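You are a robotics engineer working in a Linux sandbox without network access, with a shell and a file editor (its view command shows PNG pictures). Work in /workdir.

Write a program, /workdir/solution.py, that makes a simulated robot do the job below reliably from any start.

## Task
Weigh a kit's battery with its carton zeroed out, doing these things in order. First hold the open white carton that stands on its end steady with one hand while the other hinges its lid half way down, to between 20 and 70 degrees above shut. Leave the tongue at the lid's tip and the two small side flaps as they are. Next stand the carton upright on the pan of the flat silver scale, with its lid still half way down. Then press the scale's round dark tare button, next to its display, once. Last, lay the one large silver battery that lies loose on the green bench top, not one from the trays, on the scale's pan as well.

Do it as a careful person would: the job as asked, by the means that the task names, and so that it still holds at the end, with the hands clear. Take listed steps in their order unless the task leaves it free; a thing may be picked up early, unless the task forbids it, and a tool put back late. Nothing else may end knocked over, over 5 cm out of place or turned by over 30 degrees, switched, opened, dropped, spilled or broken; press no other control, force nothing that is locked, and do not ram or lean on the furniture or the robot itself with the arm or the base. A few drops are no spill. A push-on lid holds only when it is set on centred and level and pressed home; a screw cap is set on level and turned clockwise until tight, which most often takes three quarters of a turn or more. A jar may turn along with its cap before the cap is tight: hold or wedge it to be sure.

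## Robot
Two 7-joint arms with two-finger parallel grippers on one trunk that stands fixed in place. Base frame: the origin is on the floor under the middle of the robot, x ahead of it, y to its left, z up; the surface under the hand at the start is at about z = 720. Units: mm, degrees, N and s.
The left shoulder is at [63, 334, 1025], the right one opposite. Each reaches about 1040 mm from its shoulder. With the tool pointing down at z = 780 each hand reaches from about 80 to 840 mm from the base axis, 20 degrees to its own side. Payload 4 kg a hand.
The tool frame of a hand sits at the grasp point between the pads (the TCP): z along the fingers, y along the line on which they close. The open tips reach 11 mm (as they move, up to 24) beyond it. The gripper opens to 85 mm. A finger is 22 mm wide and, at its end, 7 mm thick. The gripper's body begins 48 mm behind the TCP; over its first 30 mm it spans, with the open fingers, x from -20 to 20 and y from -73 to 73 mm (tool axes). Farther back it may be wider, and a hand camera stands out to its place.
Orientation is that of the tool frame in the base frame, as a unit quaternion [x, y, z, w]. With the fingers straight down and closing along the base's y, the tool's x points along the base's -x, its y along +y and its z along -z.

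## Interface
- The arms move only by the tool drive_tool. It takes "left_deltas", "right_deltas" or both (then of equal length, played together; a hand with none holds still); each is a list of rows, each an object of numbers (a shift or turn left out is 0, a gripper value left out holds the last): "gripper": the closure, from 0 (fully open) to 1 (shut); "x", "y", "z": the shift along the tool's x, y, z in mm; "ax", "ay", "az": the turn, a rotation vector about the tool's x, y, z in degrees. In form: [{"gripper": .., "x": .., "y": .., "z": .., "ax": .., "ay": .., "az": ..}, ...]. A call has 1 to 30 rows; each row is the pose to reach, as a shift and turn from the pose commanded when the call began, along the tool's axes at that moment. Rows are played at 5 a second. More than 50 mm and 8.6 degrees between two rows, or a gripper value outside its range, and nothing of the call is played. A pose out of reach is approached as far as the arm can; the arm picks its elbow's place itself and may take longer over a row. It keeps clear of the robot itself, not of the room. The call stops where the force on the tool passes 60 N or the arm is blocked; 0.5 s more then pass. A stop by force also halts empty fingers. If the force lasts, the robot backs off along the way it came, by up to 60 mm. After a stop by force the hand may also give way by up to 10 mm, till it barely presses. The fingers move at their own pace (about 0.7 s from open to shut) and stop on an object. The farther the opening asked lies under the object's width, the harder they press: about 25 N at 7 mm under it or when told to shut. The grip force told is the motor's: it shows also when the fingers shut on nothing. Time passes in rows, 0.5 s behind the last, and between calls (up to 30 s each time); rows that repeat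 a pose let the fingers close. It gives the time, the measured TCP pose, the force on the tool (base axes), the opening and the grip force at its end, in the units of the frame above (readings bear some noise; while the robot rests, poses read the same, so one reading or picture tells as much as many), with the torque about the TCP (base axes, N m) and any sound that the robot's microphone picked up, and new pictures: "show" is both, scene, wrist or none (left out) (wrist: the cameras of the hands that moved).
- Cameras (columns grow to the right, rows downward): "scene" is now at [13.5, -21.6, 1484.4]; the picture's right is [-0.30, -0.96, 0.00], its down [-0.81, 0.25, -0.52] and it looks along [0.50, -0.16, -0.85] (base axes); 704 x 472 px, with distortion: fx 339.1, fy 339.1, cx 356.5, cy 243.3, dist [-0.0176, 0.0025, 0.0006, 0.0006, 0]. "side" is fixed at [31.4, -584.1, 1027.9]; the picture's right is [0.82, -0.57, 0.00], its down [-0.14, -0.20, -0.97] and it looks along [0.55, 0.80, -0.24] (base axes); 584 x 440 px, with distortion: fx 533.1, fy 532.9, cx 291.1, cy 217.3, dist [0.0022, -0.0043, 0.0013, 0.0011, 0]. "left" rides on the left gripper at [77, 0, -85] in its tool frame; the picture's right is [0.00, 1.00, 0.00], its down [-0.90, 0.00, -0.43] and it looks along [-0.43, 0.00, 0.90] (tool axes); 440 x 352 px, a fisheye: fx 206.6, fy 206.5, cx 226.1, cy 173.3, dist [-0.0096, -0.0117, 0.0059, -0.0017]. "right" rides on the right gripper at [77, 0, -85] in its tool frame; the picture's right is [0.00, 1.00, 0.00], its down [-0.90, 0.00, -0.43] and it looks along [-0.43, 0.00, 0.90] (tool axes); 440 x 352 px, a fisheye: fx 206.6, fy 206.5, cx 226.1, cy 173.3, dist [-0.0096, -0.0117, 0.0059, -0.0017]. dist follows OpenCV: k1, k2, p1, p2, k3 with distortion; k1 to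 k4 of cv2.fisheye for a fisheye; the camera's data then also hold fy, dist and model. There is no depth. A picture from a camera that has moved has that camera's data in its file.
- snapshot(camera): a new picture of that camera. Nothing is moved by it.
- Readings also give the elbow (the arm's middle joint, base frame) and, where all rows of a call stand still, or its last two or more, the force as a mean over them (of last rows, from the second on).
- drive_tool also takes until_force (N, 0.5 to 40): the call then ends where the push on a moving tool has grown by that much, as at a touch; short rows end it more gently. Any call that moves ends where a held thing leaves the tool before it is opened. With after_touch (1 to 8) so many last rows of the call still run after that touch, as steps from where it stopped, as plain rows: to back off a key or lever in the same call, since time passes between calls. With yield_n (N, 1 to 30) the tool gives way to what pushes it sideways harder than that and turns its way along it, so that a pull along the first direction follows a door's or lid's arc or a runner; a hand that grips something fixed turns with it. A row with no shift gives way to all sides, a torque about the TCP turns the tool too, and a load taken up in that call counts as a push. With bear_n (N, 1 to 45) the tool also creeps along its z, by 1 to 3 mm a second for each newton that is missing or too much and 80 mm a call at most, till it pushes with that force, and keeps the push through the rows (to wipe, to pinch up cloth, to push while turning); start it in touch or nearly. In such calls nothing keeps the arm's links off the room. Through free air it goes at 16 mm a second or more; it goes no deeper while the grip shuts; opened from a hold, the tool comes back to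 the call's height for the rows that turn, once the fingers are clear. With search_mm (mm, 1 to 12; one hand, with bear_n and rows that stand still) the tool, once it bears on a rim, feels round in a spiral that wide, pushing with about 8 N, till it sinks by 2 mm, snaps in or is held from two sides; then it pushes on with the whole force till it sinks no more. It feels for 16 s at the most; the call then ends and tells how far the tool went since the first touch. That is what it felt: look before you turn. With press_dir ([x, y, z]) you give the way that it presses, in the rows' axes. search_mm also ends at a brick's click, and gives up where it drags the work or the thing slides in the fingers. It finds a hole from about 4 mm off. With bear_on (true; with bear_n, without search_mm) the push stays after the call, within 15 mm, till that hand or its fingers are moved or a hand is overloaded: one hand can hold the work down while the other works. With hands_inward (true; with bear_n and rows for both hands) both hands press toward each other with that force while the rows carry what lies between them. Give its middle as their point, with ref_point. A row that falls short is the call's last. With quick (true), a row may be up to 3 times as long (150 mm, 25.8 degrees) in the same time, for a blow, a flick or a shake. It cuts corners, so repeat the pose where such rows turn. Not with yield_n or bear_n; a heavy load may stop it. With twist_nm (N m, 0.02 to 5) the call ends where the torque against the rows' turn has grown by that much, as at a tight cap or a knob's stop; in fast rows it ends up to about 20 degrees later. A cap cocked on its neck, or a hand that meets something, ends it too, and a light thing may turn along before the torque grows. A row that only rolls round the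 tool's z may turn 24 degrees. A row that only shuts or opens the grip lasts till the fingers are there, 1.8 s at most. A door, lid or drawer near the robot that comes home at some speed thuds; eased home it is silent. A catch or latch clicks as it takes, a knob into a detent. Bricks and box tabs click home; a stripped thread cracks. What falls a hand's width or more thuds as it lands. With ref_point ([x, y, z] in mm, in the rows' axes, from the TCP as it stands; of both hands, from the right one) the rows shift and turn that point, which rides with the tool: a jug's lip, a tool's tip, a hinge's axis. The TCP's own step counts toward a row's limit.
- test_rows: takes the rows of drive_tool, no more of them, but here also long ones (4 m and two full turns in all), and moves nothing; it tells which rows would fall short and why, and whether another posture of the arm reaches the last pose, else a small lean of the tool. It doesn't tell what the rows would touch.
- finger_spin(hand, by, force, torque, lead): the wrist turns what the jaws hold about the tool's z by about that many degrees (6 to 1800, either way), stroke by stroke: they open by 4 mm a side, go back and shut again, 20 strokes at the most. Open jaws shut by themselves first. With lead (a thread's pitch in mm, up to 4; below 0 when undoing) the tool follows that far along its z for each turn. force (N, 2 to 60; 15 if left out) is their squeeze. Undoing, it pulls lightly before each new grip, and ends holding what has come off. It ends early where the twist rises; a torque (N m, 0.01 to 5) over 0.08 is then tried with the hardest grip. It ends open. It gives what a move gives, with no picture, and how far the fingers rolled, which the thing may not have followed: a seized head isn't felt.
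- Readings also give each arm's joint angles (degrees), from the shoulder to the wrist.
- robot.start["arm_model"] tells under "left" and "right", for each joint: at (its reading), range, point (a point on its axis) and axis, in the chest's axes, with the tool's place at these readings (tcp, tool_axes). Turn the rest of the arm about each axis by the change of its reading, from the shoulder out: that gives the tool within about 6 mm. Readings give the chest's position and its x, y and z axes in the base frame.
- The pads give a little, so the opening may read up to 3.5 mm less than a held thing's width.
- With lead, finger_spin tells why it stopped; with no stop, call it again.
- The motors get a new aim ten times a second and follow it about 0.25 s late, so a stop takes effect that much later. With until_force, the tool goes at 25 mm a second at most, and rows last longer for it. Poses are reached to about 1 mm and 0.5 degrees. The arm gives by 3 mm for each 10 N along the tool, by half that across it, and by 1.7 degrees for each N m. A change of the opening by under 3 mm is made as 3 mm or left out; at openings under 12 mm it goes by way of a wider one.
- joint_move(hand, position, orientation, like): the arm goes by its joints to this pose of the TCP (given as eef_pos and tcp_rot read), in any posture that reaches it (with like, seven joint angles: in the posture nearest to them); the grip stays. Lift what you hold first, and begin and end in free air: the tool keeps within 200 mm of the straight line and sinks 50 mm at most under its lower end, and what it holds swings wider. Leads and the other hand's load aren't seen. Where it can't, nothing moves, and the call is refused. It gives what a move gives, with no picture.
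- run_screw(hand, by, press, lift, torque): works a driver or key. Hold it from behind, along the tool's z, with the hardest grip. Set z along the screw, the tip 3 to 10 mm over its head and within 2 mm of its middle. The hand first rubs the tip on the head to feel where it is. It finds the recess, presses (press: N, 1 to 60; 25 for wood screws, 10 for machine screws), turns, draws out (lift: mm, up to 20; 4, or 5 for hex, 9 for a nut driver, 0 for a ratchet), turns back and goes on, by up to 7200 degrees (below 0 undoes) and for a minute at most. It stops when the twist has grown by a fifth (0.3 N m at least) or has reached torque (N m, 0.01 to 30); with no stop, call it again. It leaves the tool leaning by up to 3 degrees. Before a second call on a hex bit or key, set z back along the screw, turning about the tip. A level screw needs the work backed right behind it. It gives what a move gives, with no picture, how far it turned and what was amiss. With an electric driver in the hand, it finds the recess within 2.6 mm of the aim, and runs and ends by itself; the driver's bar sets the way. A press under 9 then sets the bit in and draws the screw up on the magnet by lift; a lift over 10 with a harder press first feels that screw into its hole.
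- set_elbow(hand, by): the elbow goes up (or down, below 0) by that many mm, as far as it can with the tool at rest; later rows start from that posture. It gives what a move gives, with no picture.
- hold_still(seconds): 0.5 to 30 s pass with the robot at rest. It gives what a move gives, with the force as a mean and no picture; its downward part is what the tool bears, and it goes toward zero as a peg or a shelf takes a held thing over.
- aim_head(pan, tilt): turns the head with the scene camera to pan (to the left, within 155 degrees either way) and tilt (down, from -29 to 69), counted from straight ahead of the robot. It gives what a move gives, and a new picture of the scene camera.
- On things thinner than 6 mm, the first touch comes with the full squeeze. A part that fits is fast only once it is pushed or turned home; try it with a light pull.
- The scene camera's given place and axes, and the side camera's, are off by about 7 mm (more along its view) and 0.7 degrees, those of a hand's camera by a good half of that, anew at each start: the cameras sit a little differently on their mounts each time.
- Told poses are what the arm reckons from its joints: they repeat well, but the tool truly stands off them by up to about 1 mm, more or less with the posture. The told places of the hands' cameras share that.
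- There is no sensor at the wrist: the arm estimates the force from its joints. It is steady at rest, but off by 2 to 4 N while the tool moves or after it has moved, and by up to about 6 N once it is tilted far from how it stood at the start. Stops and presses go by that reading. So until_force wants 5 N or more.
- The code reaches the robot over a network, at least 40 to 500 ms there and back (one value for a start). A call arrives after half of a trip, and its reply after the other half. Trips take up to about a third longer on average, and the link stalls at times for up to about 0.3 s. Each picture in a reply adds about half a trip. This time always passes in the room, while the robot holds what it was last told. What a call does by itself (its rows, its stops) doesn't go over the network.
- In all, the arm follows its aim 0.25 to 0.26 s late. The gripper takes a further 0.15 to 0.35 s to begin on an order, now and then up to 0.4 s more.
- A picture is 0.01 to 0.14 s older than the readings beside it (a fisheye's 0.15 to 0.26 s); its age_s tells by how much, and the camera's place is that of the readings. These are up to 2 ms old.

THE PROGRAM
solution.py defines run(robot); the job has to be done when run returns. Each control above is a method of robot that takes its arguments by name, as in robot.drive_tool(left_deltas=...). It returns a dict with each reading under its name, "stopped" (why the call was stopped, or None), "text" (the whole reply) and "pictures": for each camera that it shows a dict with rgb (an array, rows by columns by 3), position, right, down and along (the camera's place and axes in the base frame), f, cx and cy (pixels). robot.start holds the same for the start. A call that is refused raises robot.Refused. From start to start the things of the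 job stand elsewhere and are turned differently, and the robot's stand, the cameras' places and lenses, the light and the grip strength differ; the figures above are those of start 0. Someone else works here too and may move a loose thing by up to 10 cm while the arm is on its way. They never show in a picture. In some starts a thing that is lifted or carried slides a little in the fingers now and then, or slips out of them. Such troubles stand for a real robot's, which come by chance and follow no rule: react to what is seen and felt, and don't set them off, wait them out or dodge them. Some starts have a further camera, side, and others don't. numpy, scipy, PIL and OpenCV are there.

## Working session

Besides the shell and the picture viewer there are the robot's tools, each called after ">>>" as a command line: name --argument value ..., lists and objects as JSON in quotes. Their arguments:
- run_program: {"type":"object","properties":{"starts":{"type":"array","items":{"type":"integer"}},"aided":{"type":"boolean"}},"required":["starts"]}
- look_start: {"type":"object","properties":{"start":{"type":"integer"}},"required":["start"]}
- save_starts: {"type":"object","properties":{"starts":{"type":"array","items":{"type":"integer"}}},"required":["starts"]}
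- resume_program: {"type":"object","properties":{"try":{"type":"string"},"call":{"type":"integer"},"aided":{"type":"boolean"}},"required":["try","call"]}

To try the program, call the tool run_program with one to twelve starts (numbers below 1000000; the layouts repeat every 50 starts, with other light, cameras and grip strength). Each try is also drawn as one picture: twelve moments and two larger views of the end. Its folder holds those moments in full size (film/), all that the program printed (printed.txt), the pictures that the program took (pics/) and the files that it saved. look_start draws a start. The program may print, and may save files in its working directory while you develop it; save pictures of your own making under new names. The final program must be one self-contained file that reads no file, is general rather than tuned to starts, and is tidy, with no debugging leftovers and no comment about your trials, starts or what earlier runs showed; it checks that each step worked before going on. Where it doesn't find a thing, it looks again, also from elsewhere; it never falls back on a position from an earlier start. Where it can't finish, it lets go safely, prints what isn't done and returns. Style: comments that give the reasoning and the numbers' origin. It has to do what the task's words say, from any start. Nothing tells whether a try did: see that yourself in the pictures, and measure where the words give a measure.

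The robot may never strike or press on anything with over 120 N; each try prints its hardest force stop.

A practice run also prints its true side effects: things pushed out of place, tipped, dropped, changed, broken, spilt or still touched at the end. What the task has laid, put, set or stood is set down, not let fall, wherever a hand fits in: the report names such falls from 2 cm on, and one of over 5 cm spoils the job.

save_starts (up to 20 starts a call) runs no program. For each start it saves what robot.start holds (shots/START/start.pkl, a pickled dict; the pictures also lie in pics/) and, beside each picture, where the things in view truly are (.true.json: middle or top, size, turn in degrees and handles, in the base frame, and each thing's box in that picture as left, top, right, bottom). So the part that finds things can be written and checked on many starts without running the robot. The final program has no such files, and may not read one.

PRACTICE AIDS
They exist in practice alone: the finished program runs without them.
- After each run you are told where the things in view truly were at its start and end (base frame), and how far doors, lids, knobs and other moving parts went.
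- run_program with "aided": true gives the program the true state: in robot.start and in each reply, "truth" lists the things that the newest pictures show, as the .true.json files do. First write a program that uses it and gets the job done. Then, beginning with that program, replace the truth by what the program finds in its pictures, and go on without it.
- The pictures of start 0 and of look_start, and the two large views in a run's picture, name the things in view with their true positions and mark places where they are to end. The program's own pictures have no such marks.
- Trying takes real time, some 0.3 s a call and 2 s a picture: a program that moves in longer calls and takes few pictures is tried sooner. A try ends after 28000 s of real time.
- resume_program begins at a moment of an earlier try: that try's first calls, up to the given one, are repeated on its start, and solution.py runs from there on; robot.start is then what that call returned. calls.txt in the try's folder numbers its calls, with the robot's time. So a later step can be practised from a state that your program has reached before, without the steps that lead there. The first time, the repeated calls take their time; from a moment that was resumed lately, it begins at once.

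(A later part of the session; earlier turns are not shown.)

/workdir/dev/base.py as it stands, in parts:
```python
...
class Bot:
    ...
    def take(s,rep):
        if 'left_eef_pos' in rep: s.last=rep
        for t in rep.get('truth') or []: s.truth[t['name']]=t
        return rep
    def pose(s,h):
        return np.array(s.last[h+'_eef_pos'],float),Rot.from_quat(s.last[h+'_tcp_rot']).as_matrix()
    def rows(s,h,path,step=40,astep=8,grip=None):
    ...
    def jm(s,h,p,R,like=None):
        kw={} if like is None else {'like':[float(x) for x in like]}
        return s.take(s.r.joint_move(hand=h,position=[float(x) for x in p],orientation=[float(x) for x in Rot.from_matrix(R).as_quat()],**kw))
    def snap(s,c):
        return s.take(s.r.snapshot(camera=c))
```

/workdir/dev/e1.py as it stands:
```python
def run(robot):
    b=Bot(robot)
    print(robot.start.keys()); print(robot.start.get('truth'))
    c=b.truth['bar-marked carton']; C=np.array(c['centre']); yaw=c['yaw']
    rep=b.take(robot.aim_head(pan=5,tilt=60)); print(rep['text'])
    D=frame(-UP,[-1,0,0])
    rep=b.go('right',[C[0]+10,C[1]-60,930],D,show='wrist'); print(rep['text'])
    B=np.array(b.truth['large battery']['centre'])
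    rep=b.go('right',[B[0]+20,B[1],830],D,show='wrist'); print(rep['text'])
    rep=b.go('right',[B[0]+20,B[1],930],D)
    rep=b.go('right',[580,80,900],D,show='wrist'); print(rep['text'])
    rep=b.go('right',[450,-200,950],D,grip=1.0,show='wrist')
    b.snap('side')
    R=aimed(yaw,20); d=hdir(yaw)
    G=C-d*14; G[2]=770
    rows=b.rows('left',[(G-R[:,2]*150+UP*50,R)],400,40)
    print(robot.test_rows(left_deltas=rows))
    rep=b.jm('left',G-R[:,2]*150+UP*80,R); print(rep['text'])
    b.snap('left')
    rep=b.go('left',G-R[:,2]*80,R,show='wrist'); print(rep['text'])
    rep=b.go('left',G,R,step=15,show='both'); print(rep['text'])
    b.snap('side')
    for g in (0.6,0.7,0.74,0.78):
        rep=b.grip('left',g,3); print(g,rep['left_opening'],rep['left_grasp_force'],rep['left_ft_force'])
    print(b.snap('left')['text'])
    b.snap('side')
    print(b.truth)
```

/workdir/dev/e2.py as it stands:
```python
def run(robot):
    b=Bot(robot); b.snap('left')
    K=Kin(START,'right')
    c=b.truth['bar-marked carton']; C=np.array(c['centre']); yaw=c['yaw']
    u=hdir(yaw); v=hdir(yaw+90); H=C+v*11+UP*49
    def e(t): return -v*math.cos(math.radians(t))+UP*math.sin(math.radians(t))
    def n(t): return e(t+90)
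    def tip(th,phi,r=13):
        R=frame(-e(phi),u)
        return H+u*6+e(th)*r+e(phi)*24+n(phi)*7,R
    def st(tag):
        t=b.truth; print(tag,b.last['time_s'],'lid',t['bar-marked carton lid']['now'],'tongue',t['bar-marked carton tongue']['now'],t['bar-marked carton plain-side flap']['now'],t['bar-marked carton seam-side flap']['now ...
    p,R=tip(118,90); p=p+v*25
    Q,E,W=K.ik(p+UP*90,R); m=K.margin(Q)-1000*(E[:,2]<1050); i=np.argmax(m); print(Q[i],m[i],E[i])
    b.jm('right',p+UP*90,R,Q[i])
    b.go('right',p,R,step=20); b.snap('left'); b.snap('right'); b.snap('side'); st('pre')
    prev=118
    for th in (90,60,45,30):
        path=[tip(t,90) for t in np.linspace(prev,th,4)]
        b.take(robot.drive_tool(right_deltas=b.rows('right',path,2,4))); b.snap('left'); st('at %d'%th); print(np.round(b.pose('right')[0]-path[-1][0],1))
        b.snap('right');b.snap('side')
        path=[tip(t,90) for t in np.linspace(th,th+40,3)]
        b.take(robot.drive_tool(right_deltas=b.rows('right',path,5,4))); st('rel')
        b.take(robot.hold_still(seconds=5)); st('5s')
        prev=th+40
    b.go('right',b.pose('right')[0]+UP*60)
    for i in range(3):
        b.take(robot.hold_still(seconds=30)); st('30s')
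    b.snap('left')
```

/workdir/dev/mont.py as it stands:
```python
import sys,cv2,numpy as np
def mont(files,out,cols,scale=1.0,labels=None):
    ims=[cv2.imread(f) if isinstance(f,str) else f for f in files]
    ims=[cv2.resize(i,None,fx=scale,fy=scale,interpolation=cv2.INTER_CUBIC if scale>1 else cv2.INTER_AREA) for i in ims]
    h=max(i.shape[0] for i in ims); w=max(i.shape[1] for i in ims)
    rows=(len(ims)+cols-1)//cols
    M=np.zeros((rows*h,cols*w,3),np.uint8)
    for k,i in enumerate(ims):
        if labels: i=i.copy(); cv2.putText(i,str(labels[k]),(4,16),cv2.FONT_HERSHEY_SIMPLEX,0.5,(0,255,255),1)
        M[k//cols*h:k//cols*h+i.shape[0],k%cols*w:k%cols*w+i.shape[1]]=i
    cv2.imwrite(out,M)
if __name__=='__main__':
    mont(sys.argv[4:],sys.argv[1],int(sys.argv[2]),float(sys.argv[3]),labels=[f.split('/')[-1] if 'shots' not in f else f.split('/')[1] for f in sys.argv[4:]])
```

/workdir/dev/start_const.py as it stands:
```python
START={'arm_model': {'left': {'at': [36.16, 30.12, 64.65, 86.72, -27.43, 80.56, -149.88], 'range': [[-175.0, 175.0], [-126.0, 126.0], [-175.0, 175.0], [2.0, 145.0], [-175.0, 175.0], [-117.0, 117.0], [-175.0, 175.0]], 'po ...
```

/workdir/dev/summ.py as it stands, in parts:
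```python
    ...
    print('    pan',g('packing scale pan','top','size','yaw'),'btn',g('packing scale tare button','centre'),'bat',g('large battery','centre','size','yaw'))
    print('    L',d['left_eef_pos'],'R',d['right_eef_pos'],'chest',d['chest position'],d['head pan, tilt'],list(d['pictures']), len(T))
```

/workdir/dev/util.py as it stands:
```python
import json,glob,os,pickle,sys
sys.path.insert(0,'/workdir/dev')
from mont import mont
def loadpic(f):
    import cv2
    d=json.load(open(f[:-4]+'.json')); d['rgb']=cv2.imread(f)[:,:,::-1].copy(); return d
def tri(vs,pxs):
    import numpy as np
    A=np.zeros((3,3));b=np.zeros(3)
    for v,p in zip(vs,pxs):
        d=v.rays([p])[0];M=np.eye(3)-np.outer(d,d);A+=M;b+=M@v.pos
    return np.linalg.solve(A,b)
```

View /workdir/dev/m.png

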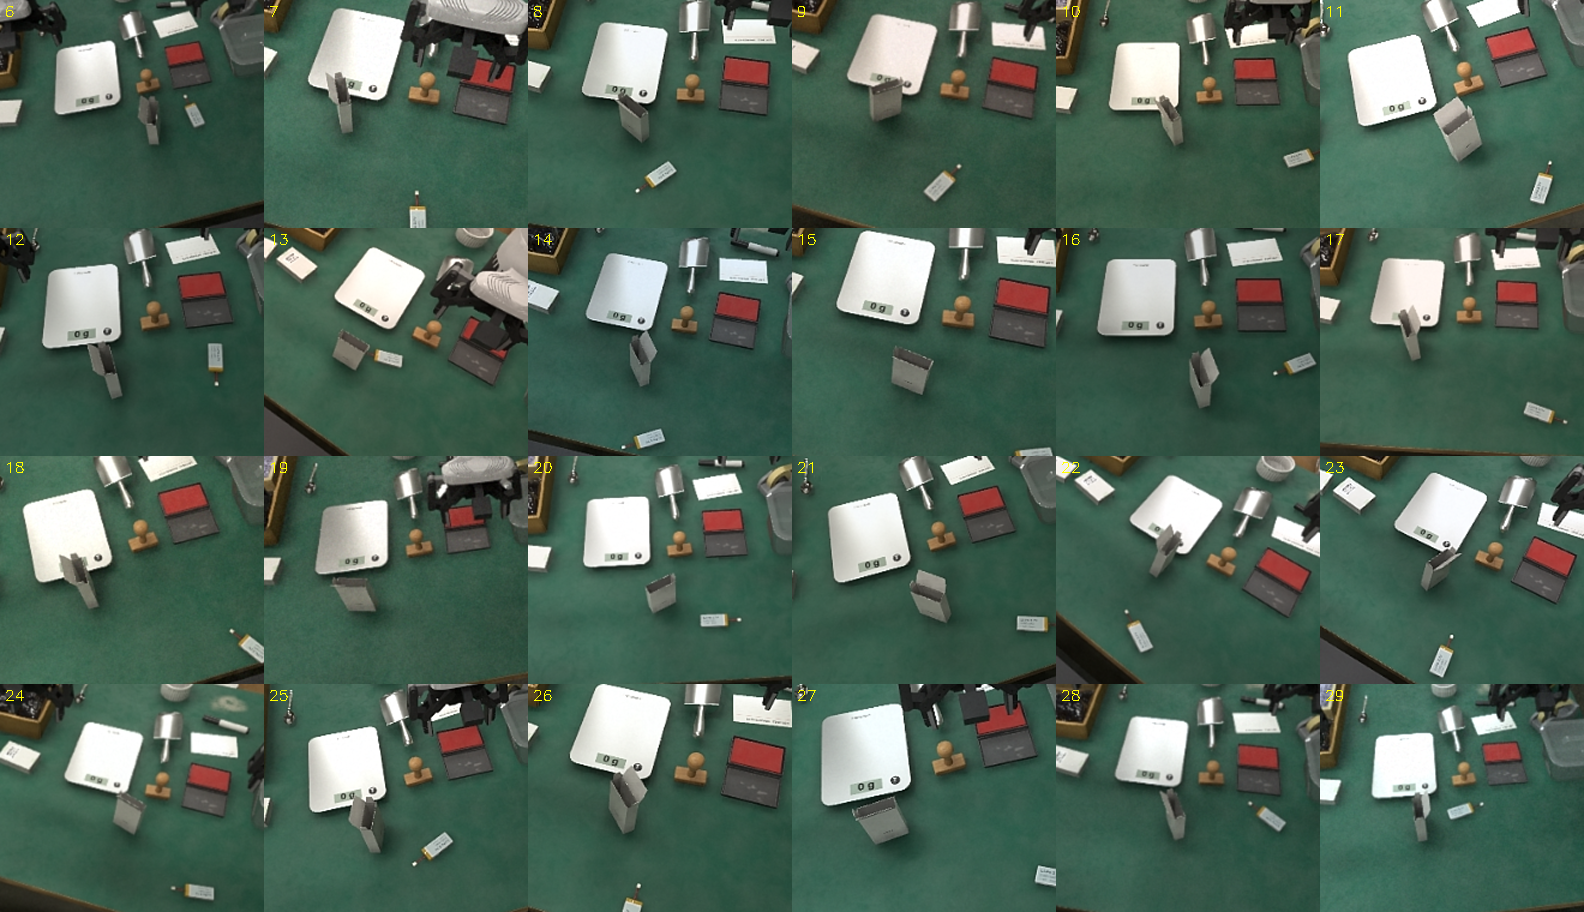

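View /workdir/dev/m2.png

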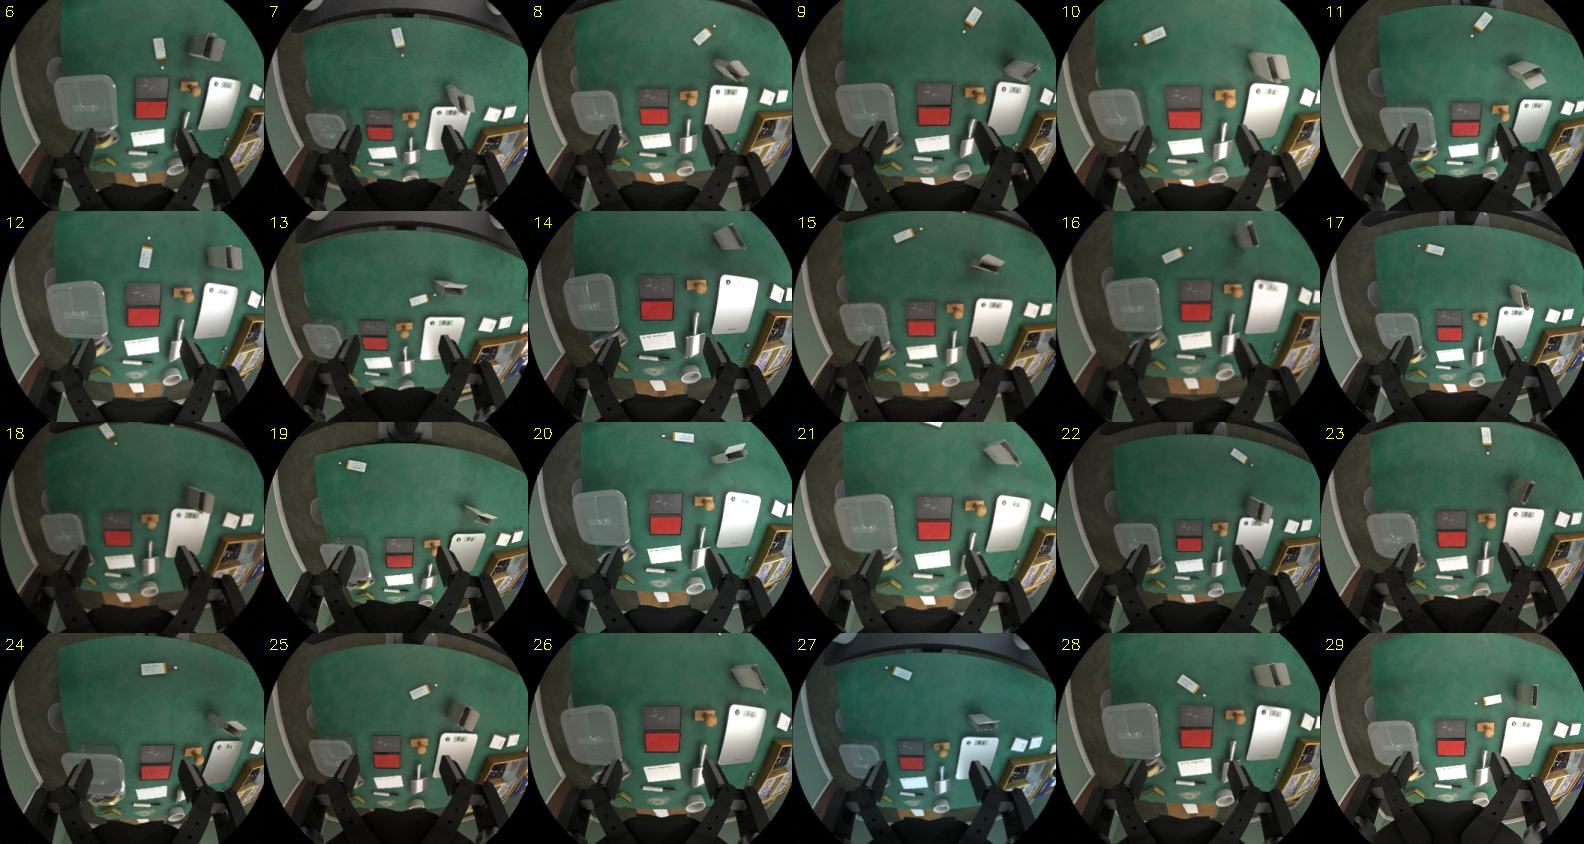

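```bash
cd /workdir; mkdir -p src; cat > src/a_head.py <<'E'
"""Weigh a kit's battery with its carton zeroed out.

One hand grips the carton's body from its narrow side, the shut fingers of the other
push the lid half way down, and the first hand stands the carton on the pan. Then one
hand presses the tare button and lays the battery beside the carton. Things are found
by fitting their outlines to the pictures, and are looked at again just before they are
touched. Units are mm, degrees and N, in the base frame unless said otherwise.
"""
import math
from typing import NamedTuple

import cv2
import numpy as np
from scipy import ndimage
from scipy.spatial.transform import Rotation, Slerp

HANDS = ("left", "right")
UP = np.array([0.0, 0.0, 1.0])
BENCH_Z = 720.0          # from the robot's description; descents onto it are force-guarded

# Sizes of the things, as measured on them.
CARTON_W, CARTON_D, CARTON_H = 62.0, 22.0, 98.0
LID_LENGTH = 33.0        # hinge to tip: 20 of lid and 13 of tongue, which lie in one plane
LID_OPEN = 118.0         # the open lid leans back by this much from shut
FLAP_LENGTH, FLAP_LEAN = 13.0, 10.0
SCALE_L, SCALE_W, SCALE_H, SCALE_CORNER = 220.0, 170.0, 18.0, 18.0
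# Places on the scale from its middle: x points away from the display, y to the left.
PAN_MIDDLE, PAN_HALF = np.array([18.0, 0.0]), np.array([70.0, 73.0])
BUTTON_AT, BUTTON_RADIUS, BUTTON_RISE = np.array([-86.0, -55.0]), 10.0, 3.0
DISPLAY_AT, DISPLAY_HALF = np.array([-86.0, 6.0]), np.array([13.0, 32.0])
CELL_L, CELL_W, CELL_H = 62.0, 29.0, 9.0     # the battery's body
CELL_LEAD = 32.0         # its wire and plug stand out this far from the taped end
PAN_Z = BENCH_Z + SCALE_H

TIP = 24.0               # nearly shut fingertips reach this far beyond the TCP
FULL_OPENING = 85.0


class Trouble(Exception):
    """A step did not work; the message says what was seen or felt."""


# --------------------------------------------------------------------------- geometry

class Pose(NamedTuple):
    """A tool pose: its place, and a matrix whose columns are its x, y and z."""
    p: np.ndarray
    R: np.ndarray

    def shifted(self, by):
        return Pose(self.p + by, self.R)

    def backed(self, mm):
        return Pose(self.p - mm * self.R[:, 2], self.R)

    def at_height(self, z):
        return Pose(np.array([self.p[0], self.p[1], z]), self.R)


class Spot(NamedTuple):
    """Where a thing stands: the middle of its underside, and the heading of its own x."""
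    x: float
    y: float
    z: float
    yaw: float

    @property
    def p(self):
        return np.array(self[:3])

    @property
    def R(self):
        return Rotation.from_euler("z", self.yaw, degrees=True).as_matrix()

    def world(self, points):
        return np.asarray(points, float) @ self.R.T + self.p

    def local(self, points):
        return (np.asarray(points, float) - self.p) @ self.R


def unit(v):
    v = np.asarray(v, float)
    return v / (np.linalg.norm(v, axis=-1, keepdims=True) + 1e-12)


def cos(angle):
    return np.cos(np.radians(angle))


def sin(angle):
    return np.sin(np.radians(angle))


def heading(angle):
    return np.array([cos(angle), sin(angle), 0.0])


def wrap(angle):
    return (angle + 180.0) % 360.0 - 180.0


def tool_axes(z, x):
    """Axes with the fingers along z and the camera's side as near to x as can be."""
    z = unit(z)
    x = unit(x - z * np.dot(x, z))
    return np.column_stack([x, np.cross(z, x), z])


def aimed(azimuth, pitch):
    """Fingers pointing along azimuth and down by pitch, closing level, camera on top."""
    ahead = heading(azimuth)
    return tool_axes(ahead * cos(pitch) - UP * sin(pitch), ahead * sin(pitch) + UP * cos(pitch))


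def downward(camera_side):
    """Fingers straight down, with the camera on the side that this heading points to."""
    return aimed(camera_side, 90.0)


def turn_between(a, b):
    return math.degrees(Rotation.from_matrix(a.R.T @ b.R).magnitude())


def in_steps(poses, step, turn):
    """The straight way through the poses, cut into steps of at most so many mm and degrees."""
    out = [poses[0]]
    for a, b in zip(poses, poses[1:]):
        count = max(1, math.ceil(max(np.linalg.norm(b.p - a.p) / step, turn_between(a, b) / turn)))
        shares = np.arange(1, count + 1) / count
        turns = Slerp([0, 1], Rotation.from_matrix([a.R, b.R]))(shares).as_matrix()
        out += [Pose(a.p + (b.p - a.p) * s, R) for s, R in zip(shares, turns)]
    return out


E
cat > src/b_arm.py <<'E'
# --------------------------------------------------------------------------- the arms

def hand_balls(opening):
    """Balls (x, y, z, radius in the tool frame) that cover the gripper, camera and wrist."""
    half = opening / 2
    balls = [(0, 0, -70, 26), (-5, 0, -105, 43), (0, 0, -140, 44), (85, 0, -100, 26)]
    balls += [(0, 0, z, 47) for z in (-185, -230, -270, -310)]
    for side in (1, -1):
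        balls += [(0, side * (half + 5), 11, 12), (0, side * (half + 7), -10, 14),
                  (0, side * (half + 16), -35, 18), (0, side * (46 + half / 6), -62, 20),
                  (55, side * 28, -158, 22)]
    return np.array(balls, float)


def placed(balls, pose):
    return np.column_stack([balls[:, :3] @ pose.R.T + pose.p, balls[:, 3]])


def rod(a, b, radius, count):
    """Balls along the line from a to b; a and b may be stacks of points."""
    shares = np.linspace(0, 1, count)[:, None]
    centres = np.asarray(a)[..., None, :] * (1 - shares) + np.asarray(b)[..., None, :] * shares
    return np.concatenate([centres, np.full(centres.shape[:-1] + (1,), radius)], axis=-1)


def gap(a, b):
    """The least distance between two sets of balls; a may be a stack of sets."""
    apart = np.linalg.norm(a[..., :, None, :3] - b[:, :3], axis=-1)
    return (apart - a[..., :, None, 3] - b[:, 3]).min(axis=(-1, -2))


# The post that carries the head, as the hand cameras show it.
MAST = rod([-35.0, 0.0, BENCH_Z], [-35.0, 0.0, 1500.0], 40.0, 16)


class Arm:
    """An arm as a ball shoulder, a hinge elbow and a ball wrist.

    The real joints are offset by some 6 mm, which changes the angles by 2 to 3 degrees:
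    good enough to choose postures that stay well inside the joints' ranges.
    """

    def __init__(self, start, hand):
        model = start["arm_model"][hand]
        turn, shift, points, axes = np.eye(3), np.zeros(3), [], []
        for angle, point, axis in zip(model["at"], model["point"], model["axis"]):
            # Turn every joint back to zero, where the arm stands straight up.
            points.append(turn @ point + shift)
            axes.append(turn @ unit(axis))
            back = Rotation.from_rotvec(-angle * unit(axis), degrees=True).as_matrix()
            shift = turn @ (point - back @ point) + shift
            turn = turn @ back
        self.signs = np.round(np.sum(axes, axis=1))
        self.ranges = np.array(model["range"], float)
        self.shoulder = points[1] + start["chest position"]
        self.upper = points[3][2] - points[1][2]
        self.fore = points[5][2] - points[3][2]
        self.hand = (turn @ model["tcp"] + shift)[2] - points[5][2]
        self.tool_at_zero = np.round(turn @ np.array(model["tool_axes"]).T)

    def postures(self, pose):
        """All sets of joint angles for a pose, with the elbow swung round in 4 degree steps."""
        wrist = pose.p - pose.R[:, 2] * self.hand
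        span = np.linalg.norm(wrist - self.shoulder)
        if not self.upper - self.fore + 20 < span < self.upper + self.fore - 10:
            return np.zeros((0, 7))
        line = (wrist - self.shoulder) / span
        along = (span ** 2 + self.upper ** 2 - self.fore ** 2) / (2 * span)
        high = unit(UP - line * line[2] + 1e-6)
        swing = np.arange(0, 360, 4)[:, None]
        out = cos(swing) * high + sin(swing) * np.cross(line, high)
        elbow = self.shoulder + along * line + math.sqrt(self.upper ** 2 - along ** 2) * out
        upper, fore = unit(elbow - self.shoulder), unit(wrist - elbow)
        hinge = unit(np.cross(upper, fore))
        at_shoulder = np.stack([np.cross(hinge, upper), hinge, upper], axis=2)
        at_wrist = np.stack([np.cross(hinge, fore), hinge, fore], axis=1) @ pose.R @ self.tool_at_zero.T
        bend = np.arccos(np.sum(upper * fore, axis=1))[:, None]

        def ball_joint(m, s):
            return np.column_stack([np.arctan2(s * m[:, 1, 2], s * m[:, 0, 2]),
                                    s * np.arccos(np.clip(m[:, 2, 2], -1, 1)),
                                    np.arctan2(s * m[:, 2, 1], -s * m[:, 2, 0])])

        return self.signs * np.degrees(np.vstack([
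            np.hstack([ball_joint(at_shoulder, i), bend, ball_joint(at_wrist, j)])
            for i in (1, -1) for j in (1, -1)]))

    def chain(self, angles):
        """Elbow, wrist and TCP for each row of joint angles."""
        angles = np.atleast_2d(angles) * self.signs
        upper = Rotation.from_euler("ZYZ", angles[:, :3], degrees=True)
        fore = upper * Rotation.from_euler("YZ", angles[:, 3:5], degrees=True)
        hand = fore * Rotation.from_euler("YZ", angles[:, 5:], degrees=True)
        elbow = self.shoulder + upper.apply(UP * self.upper)
        wrist = elbow + fore.apply(UP * self.fore)
        return elbow, wrist, wrist + hand.apply(UP * self.hand)

    def link_balls(self, angles):
        elbow, wrist, _ = self.chain(angles)
        shoulder = np.broadcast_to(self.shoulder, elbow.shape)
        return np.concatenate([rod(shoulder, elbow, 52.0, 7), rod(elbow, wrist, 50.0, 6)], axis=1)

    def balls(self, angles, pose, opening):
        foot = np.array([*self.shoulder[:2], BENCH_Z])
        return np.vstack([rod(foot, self.shoulder, 52.0, 6), self.link_balls(angles)[0],
                          placed(hand_balls(opening), pose)])

    def margin(self, angles):
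        return np.minimum(angles - self.ranges[:, 0], self.ranges[:, 1] - angles).min(axis=-1)

    def follow(self, angles, poses):
        """Joint angles (pose, posture, joint) along a way, moving as little as the robot does."""
        trail = []
        for pose in poses:
            options = self.postures(pose)
            if len(options) == 0:
                return None
            change = wrap(options[None] - angles[:, None])
            nearest = (change ** 2).sum(axis=2).argmin(axis=1)
            angles = angles + change[np.arange(len(angles)), nearest]
            trail.append(angles)
        return np.array(trail)


def shortfall(have, want, none):
    """A cost that is 0 while there is as much as wanted and grows to 100 where it is used up."""
    return 100.0 * np.maximum(0.0, (want - have) / (want - none)) ** 2


class Route(NamedTuple):
    """A planned way: its cost (100 and more is not fit to run) and its joint angles."""
    cost: float
    poses: list
    trail: np.ndarray


NO_ROUTE = Route(math.inf, [], np.zeros((0, 7)))
ARM_FLOOR = BENCH_Z + 125.0      # the tallest things on the bench end below this


def plan_route(arm, poses, now, others, opening, keep_posture=False):
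    """The best posture in which to run through the poses, clear of the balls in others."""
    steps = in_steps(poses, 45.0, 12.0)
    if keep_posture:
        starts = np.array([now], float)
    else:
        starts = arm.postures(steps[0])[::2]
        starts = starts[arm.margin(starts) > 10]
        if len(starts):
            starts = starts[arm.chain(starts)[0][:, 2] > ARM_FLOOR + 70]
    trail = arm.follow(starts, steps) if len(starts) else None
    if trail is None:
        return NO_ROUTE
    others = np.vstack([others, MAST])
    links = arm.link_balls(trail.reshape(-1, 7))
    lowest = (links[..., 2] - links[..., 3]).min(axis=1)
    cost = (shortfall(arm.margin(trail), 35.0, 6.0)
            + shortfall(lowest, ARM_FLOOR + 25, ARM_FLOOR - 15).reshape(trail.shape[:2])
            + shortfall(links[:, 6, 2], ARM_FLOOR + 220, ARM_FLOOR).reshape(trail.shape[:2])
            + shortfall(gap(links, others), 90.0, 15.0).reshape(trail.shape[:2])).max(axis=0)
    # A joint that must race between two steps marks a singular posture.
    if len(trail) > 1:
        cost += shortfall(-np.abs(np.diff(trail, axis=0)).max(axis=(0, 2)), -22.0, -50.0)
    if not keep_posture:
        # The arm gets there by its joints: prefer a short swing that keeps the elbow high.
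        swing = now + np.linspace(0, 1, 7)[:, None, None] * (starts - now)
        dip = np.min([p[:, 2] for p in arm.chain(swing.reshape(-1, 7))], axis=0)
        cost += 0.5 * shortfall(dip.reshape(7, -1).min(axis=0), ARM_FLOOR + 90, ARM_FLOOR)
        cost += 0.03 * np.linalg.norm(starts - now, axis=1)
    hands = np.array([placed(hand_balls(opening), pose) for pose in steps])
    best = int(np.argmin(cost))
    return Route(float(cost[best] + shortfall(gap(hands, others).min(), 25.0, -5.0)), poses, trail[:, best])


class Body:
    """The robot's controls, with its newest readings."""

    def __init__(self, robot):
        self.robot = robot
        self.state = robot.start
        self.arms = {hand: Arm(robot.start, hand) for hand in HANDS}

    def call(self, control, **arguments):
        try:
            reply = getattr(self.robot, control)(**arguments)
        except self.robot.Refused as refusal:
            raise Trouble(f"{control} was refused: {refusal}") from None
        if "left_eef_pos" in reply:
            self.state = reply
        return reply

    def pose(self, hand):
        return Pose(np.array(self.state[hand + "_eef_pos"], float),
                    Rotation.from_quat(self.state[hand + "_tcp_rot"]).as_matrix())

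    def angles(self, hand):
        return np.array(self.state[hand + "_joint angles"], float)

    def opening(self, hand):
        return float(self.state[hand + "_opening"])

    def balls(self, hand):
        return self.arms[hand].balls(self.angles(hand), self.pose(hand), self.opening(hand))

    def plan(self, hand, poses, opening, keep_posture=False):
        return plan_route(self.arms[hand], poses, self.angles(hand), self.balls(other(hand)),
                          opening, keep_posture)

    def rows(self, hand, steps):
        here = self.pose(hand)
        rows = []
        for pose in steps:
            shift = here.R.T @ (pose.p - here.p)
            turn = Rotation.from_matrix(here.R.T @ pose.R).as_rotvec(degrees=True)
            rows.append(dict(zip(("x", "y", "z", "ax", "ay", "az"), map(float, (*shift, *turn)))))
        return rows

    def drive(self, hand, poses, step=35.0, turn=6.0, **guards):
        """Move straight through the poses; gives why the robot stopped early, or None."""
        steps = in_steps([self.pose(hand), *poses], step, turn)[1:]
        steps.append(steps[-1])              # a repeated row lets the arm settle
        for first in range(0, len(steps), 28):
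            rows = {hand + "_deltas": self.rows(hand, steps[first:first + 28])}
            # A row out of reach would be approached off the line, so ask beforehand.
            answer = self.call("test_rows", **rows)["text"]
            if "every row is in reach" not in answer:
                raise Trouble(f"the {hand} hand cannot go that way: {answer}")
            stopped = self.call("drive_tool", **rows, **guards)["stopped"]
            if stopped:
                return stopped
        return None

    def move(self, hand, poses, step=35.0, turn=6.0):
        """Like drive, for ways on which nothing should be met."""
        stopped = self.drive(hand, poses, step, turn)
        if stopped:
            raise Trouble(f"the {hand} hand was stopped: {stopped}")

    def enter(self, hand, route):
        """Swing to the first pose of a route, in the posture planned for it."""
        first = route.poses[0]
        stopped = self.call("joint_move", hand=hand, position=first.p.tolist(),
                            orientation=Rotation.from_matrix(first.R).as_quat().tolist(),
                            like=route.trail[0].tolist())["stopped"]
        if stopped:
            raise Trouble(f"the {hand} arm was stopped: {stopped}")

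    def grip(self, hand, opening):
        row = {"gripper": float(np.clip(1 - opening / FULL_OPENING, 0, 1))}
        self.call("drive_tool", **{hand + "_deltas": [row, row]})
        return self.opening(hand)

    def look(self, camera):
        return View(self.call("snapshot", camera=camera)["pictures"][camera])


def other(hand):
    return HANDS[1 - HANDS.index(hand)]


E
cat > src/c_view.py <<'E'
# --------------------------------------------------------------------------- pictures

class View:
    """A picture with its camera, and for each pixel how unlike the green bench it is."""

    def __init__(self, picture):
        self.rgb = np.asarray(picture["rgb"], np.float32)
        self.place = np.array(picture["position"], float)
        self.axes = np.array([picture["right"], picture["down"], picture["along"]], float)
        self.focal = np.array([picture["f"], picture.get("fy", picture["f"])])
        self.centre = np.array([picture["cx"], picture["cy"]])
        self.dist = np.array(picture.get("dist", np.zeros(5)), float)
        self.fisheye = picture.get("model") == "fisheye"
        smooth = cv2.GaussianBlur(self.rgb, (0, 0), 0.7)
        self.grey = np.log(smooth.mean(axis=2) + 8)
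        # Green over red is the bench's mark: shadows leave it alone, and dividing by the
        # bench's own value takes out most of a colour cast.
        greenness = np.log((smooth[..., 1] + 6) / (smooth[..., 0] + 6))
        bench = greenness > 0.3
        typical = np.median(greenness[bench]) if bench.any() else 0.6
        self.thing = np.clip((0.85 - greenness / typical) / 0.5, 0, 1).astype(np.float32)

    def project(self, points):
        x, y, z = np.moveaxis((np.asarray(points, float) - self.place) @ self.axes.T, -1, 0)
        k = self.dist
        if self.fisheye:
            r = np.hypot(x, y) + 1e-9
            angle = np.arctan2(r, z)
            a2 = np.minimum(angle ** 2, 2.0)     # the polynomial holds only inside the picture
            gain = angle * (1 + a2 * (k[0] + a2 * (k[1] + a2 * (k[2] + a2 * k[3])))) / r
            return np.stack([x * gain, y * gain], axis=-1) * self.focal + self.centre
        x, y = x / np.maximum(z, 1.0), y / np.maximum(z, 1.0)
        r2 = np.minimum(x * x + y * y, 4.0)
        gain = 1 + r2 * (k[0] + r2 * (k[1] + r2 * k[4]))
        return np.stack([x * gain + 2 * k[2] * x * y + k[3] * (r2 + 2 * x * x),
                         y * gain + 2 * k[3] * x * y + k[2] * (r2 + 2 * y * y)],
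                        axis=-1) * self.focal + self.centre

    @staticmethod
    def sample(image, pixels, outside=0.0):
        """The image's values between pixels, for an array of (column, row) of any shape."""
        flat = pixels.reshape(-1, 2)
        values = ndimage.map_coordinates(image, [flat[:, 1], flat[:, 0]], order=1, cval=outside)
        return values.reshape(pixels.shape[:-1])


class Clutter:
    """Where something may stand on the bench, as a grid of 10 mm cells.

    A cell is free if any picture shows bench behind it; what is left is an outer bound
    of the things, so nearness to it is a cost and not a ban.
    """
    CELL = 10.0
    LOW = np.array([100.0, -520.0, BENCH_Z + 5])
    SHAPE = (82, 112, 12)

    def __init__(self, views):
        self.centres = self.LOW + self.CELL * np.moveaxis(np.indices(self.SHAPE), 0, -1)
        self.taken = np.ones(self.SHAPE, bool)
        self.carve(views)

    def carve(self, views):
        for view in views:
            # Widen the things by 3 pixels, about the error of the cameras' places.
            solid = cv2.morphologyEx((view.thing > 0.5).astype(np.uint8), cv2.MORPH_OPEN, np.ones((2, 2)))
            solid = cv2.dilate(solid, np.ones((7, 7))).astype(np.float32)
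            self.taken[self.taken] = view.sample(solid, view.project(self.centres[self.taken]), 1.0) > 0.5

    def without(self, *boxes):
        """The distance field with boxes (spot, half length, half width) emptied above their spot."""
        taken = self.taken.copy()
        for spot, half_x, half_y in boxes:
            x, y, z = np.moveaxis(spot.local(self.centres), -1, 0)
            taken &= ~((np.abs(x) < half_x) & (np.abs(y) < half_y) & (z > 0))
        return ndimage.distance_transform_edt(~taken) * self.CELL - self.CELL / 2

    @classmethod
    def room(cls, field, balls):
        """How far each ball stays from what the field holds."""
        index = (balls[..., :3] - cls.LOW) / cls.CELL
        inside = np.clip(index, 0, np.array(cls.SHAPE) - 1)
        near = ndimage.map_coordinates(field, inside.reshape(-1, 3).T, order=1).reshape(balls.shape[:-1])
        return np.hypot(np.maximum(near, 0), cls.CELL * np.linalg.norm(index - inside, axis=-1)) - balls[..., 3]


E
cat > dev/t.py <<'E'
exec(open('src/a_head.py').read());exec(open('src/b_arm.py').read());exec(open('src/c_view.py').read());exec(open('dev/util.py').read())
P='runs/003_start0/pics/'
fs=[P+'001_scene.png',P+'002_right.png',P+'006_right.png',P+'014_left.png',P+'022_left.png','runs/005_start0/pics/031_right.png','shots/27/pics/000_right.png','shots/22/pics/000_right.png','shots/14/pics/000_left.png']
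mont([cv2.cvtColor((View(loadpic(f)).thing*255).astype(np.uint8),cv2.COLOR_GRAY2BGR)[:352,-560:][:,:440] for f in fs],'dev/m.png',3,1)
E
python3 dev/t.py
```

```text
(no output)
```

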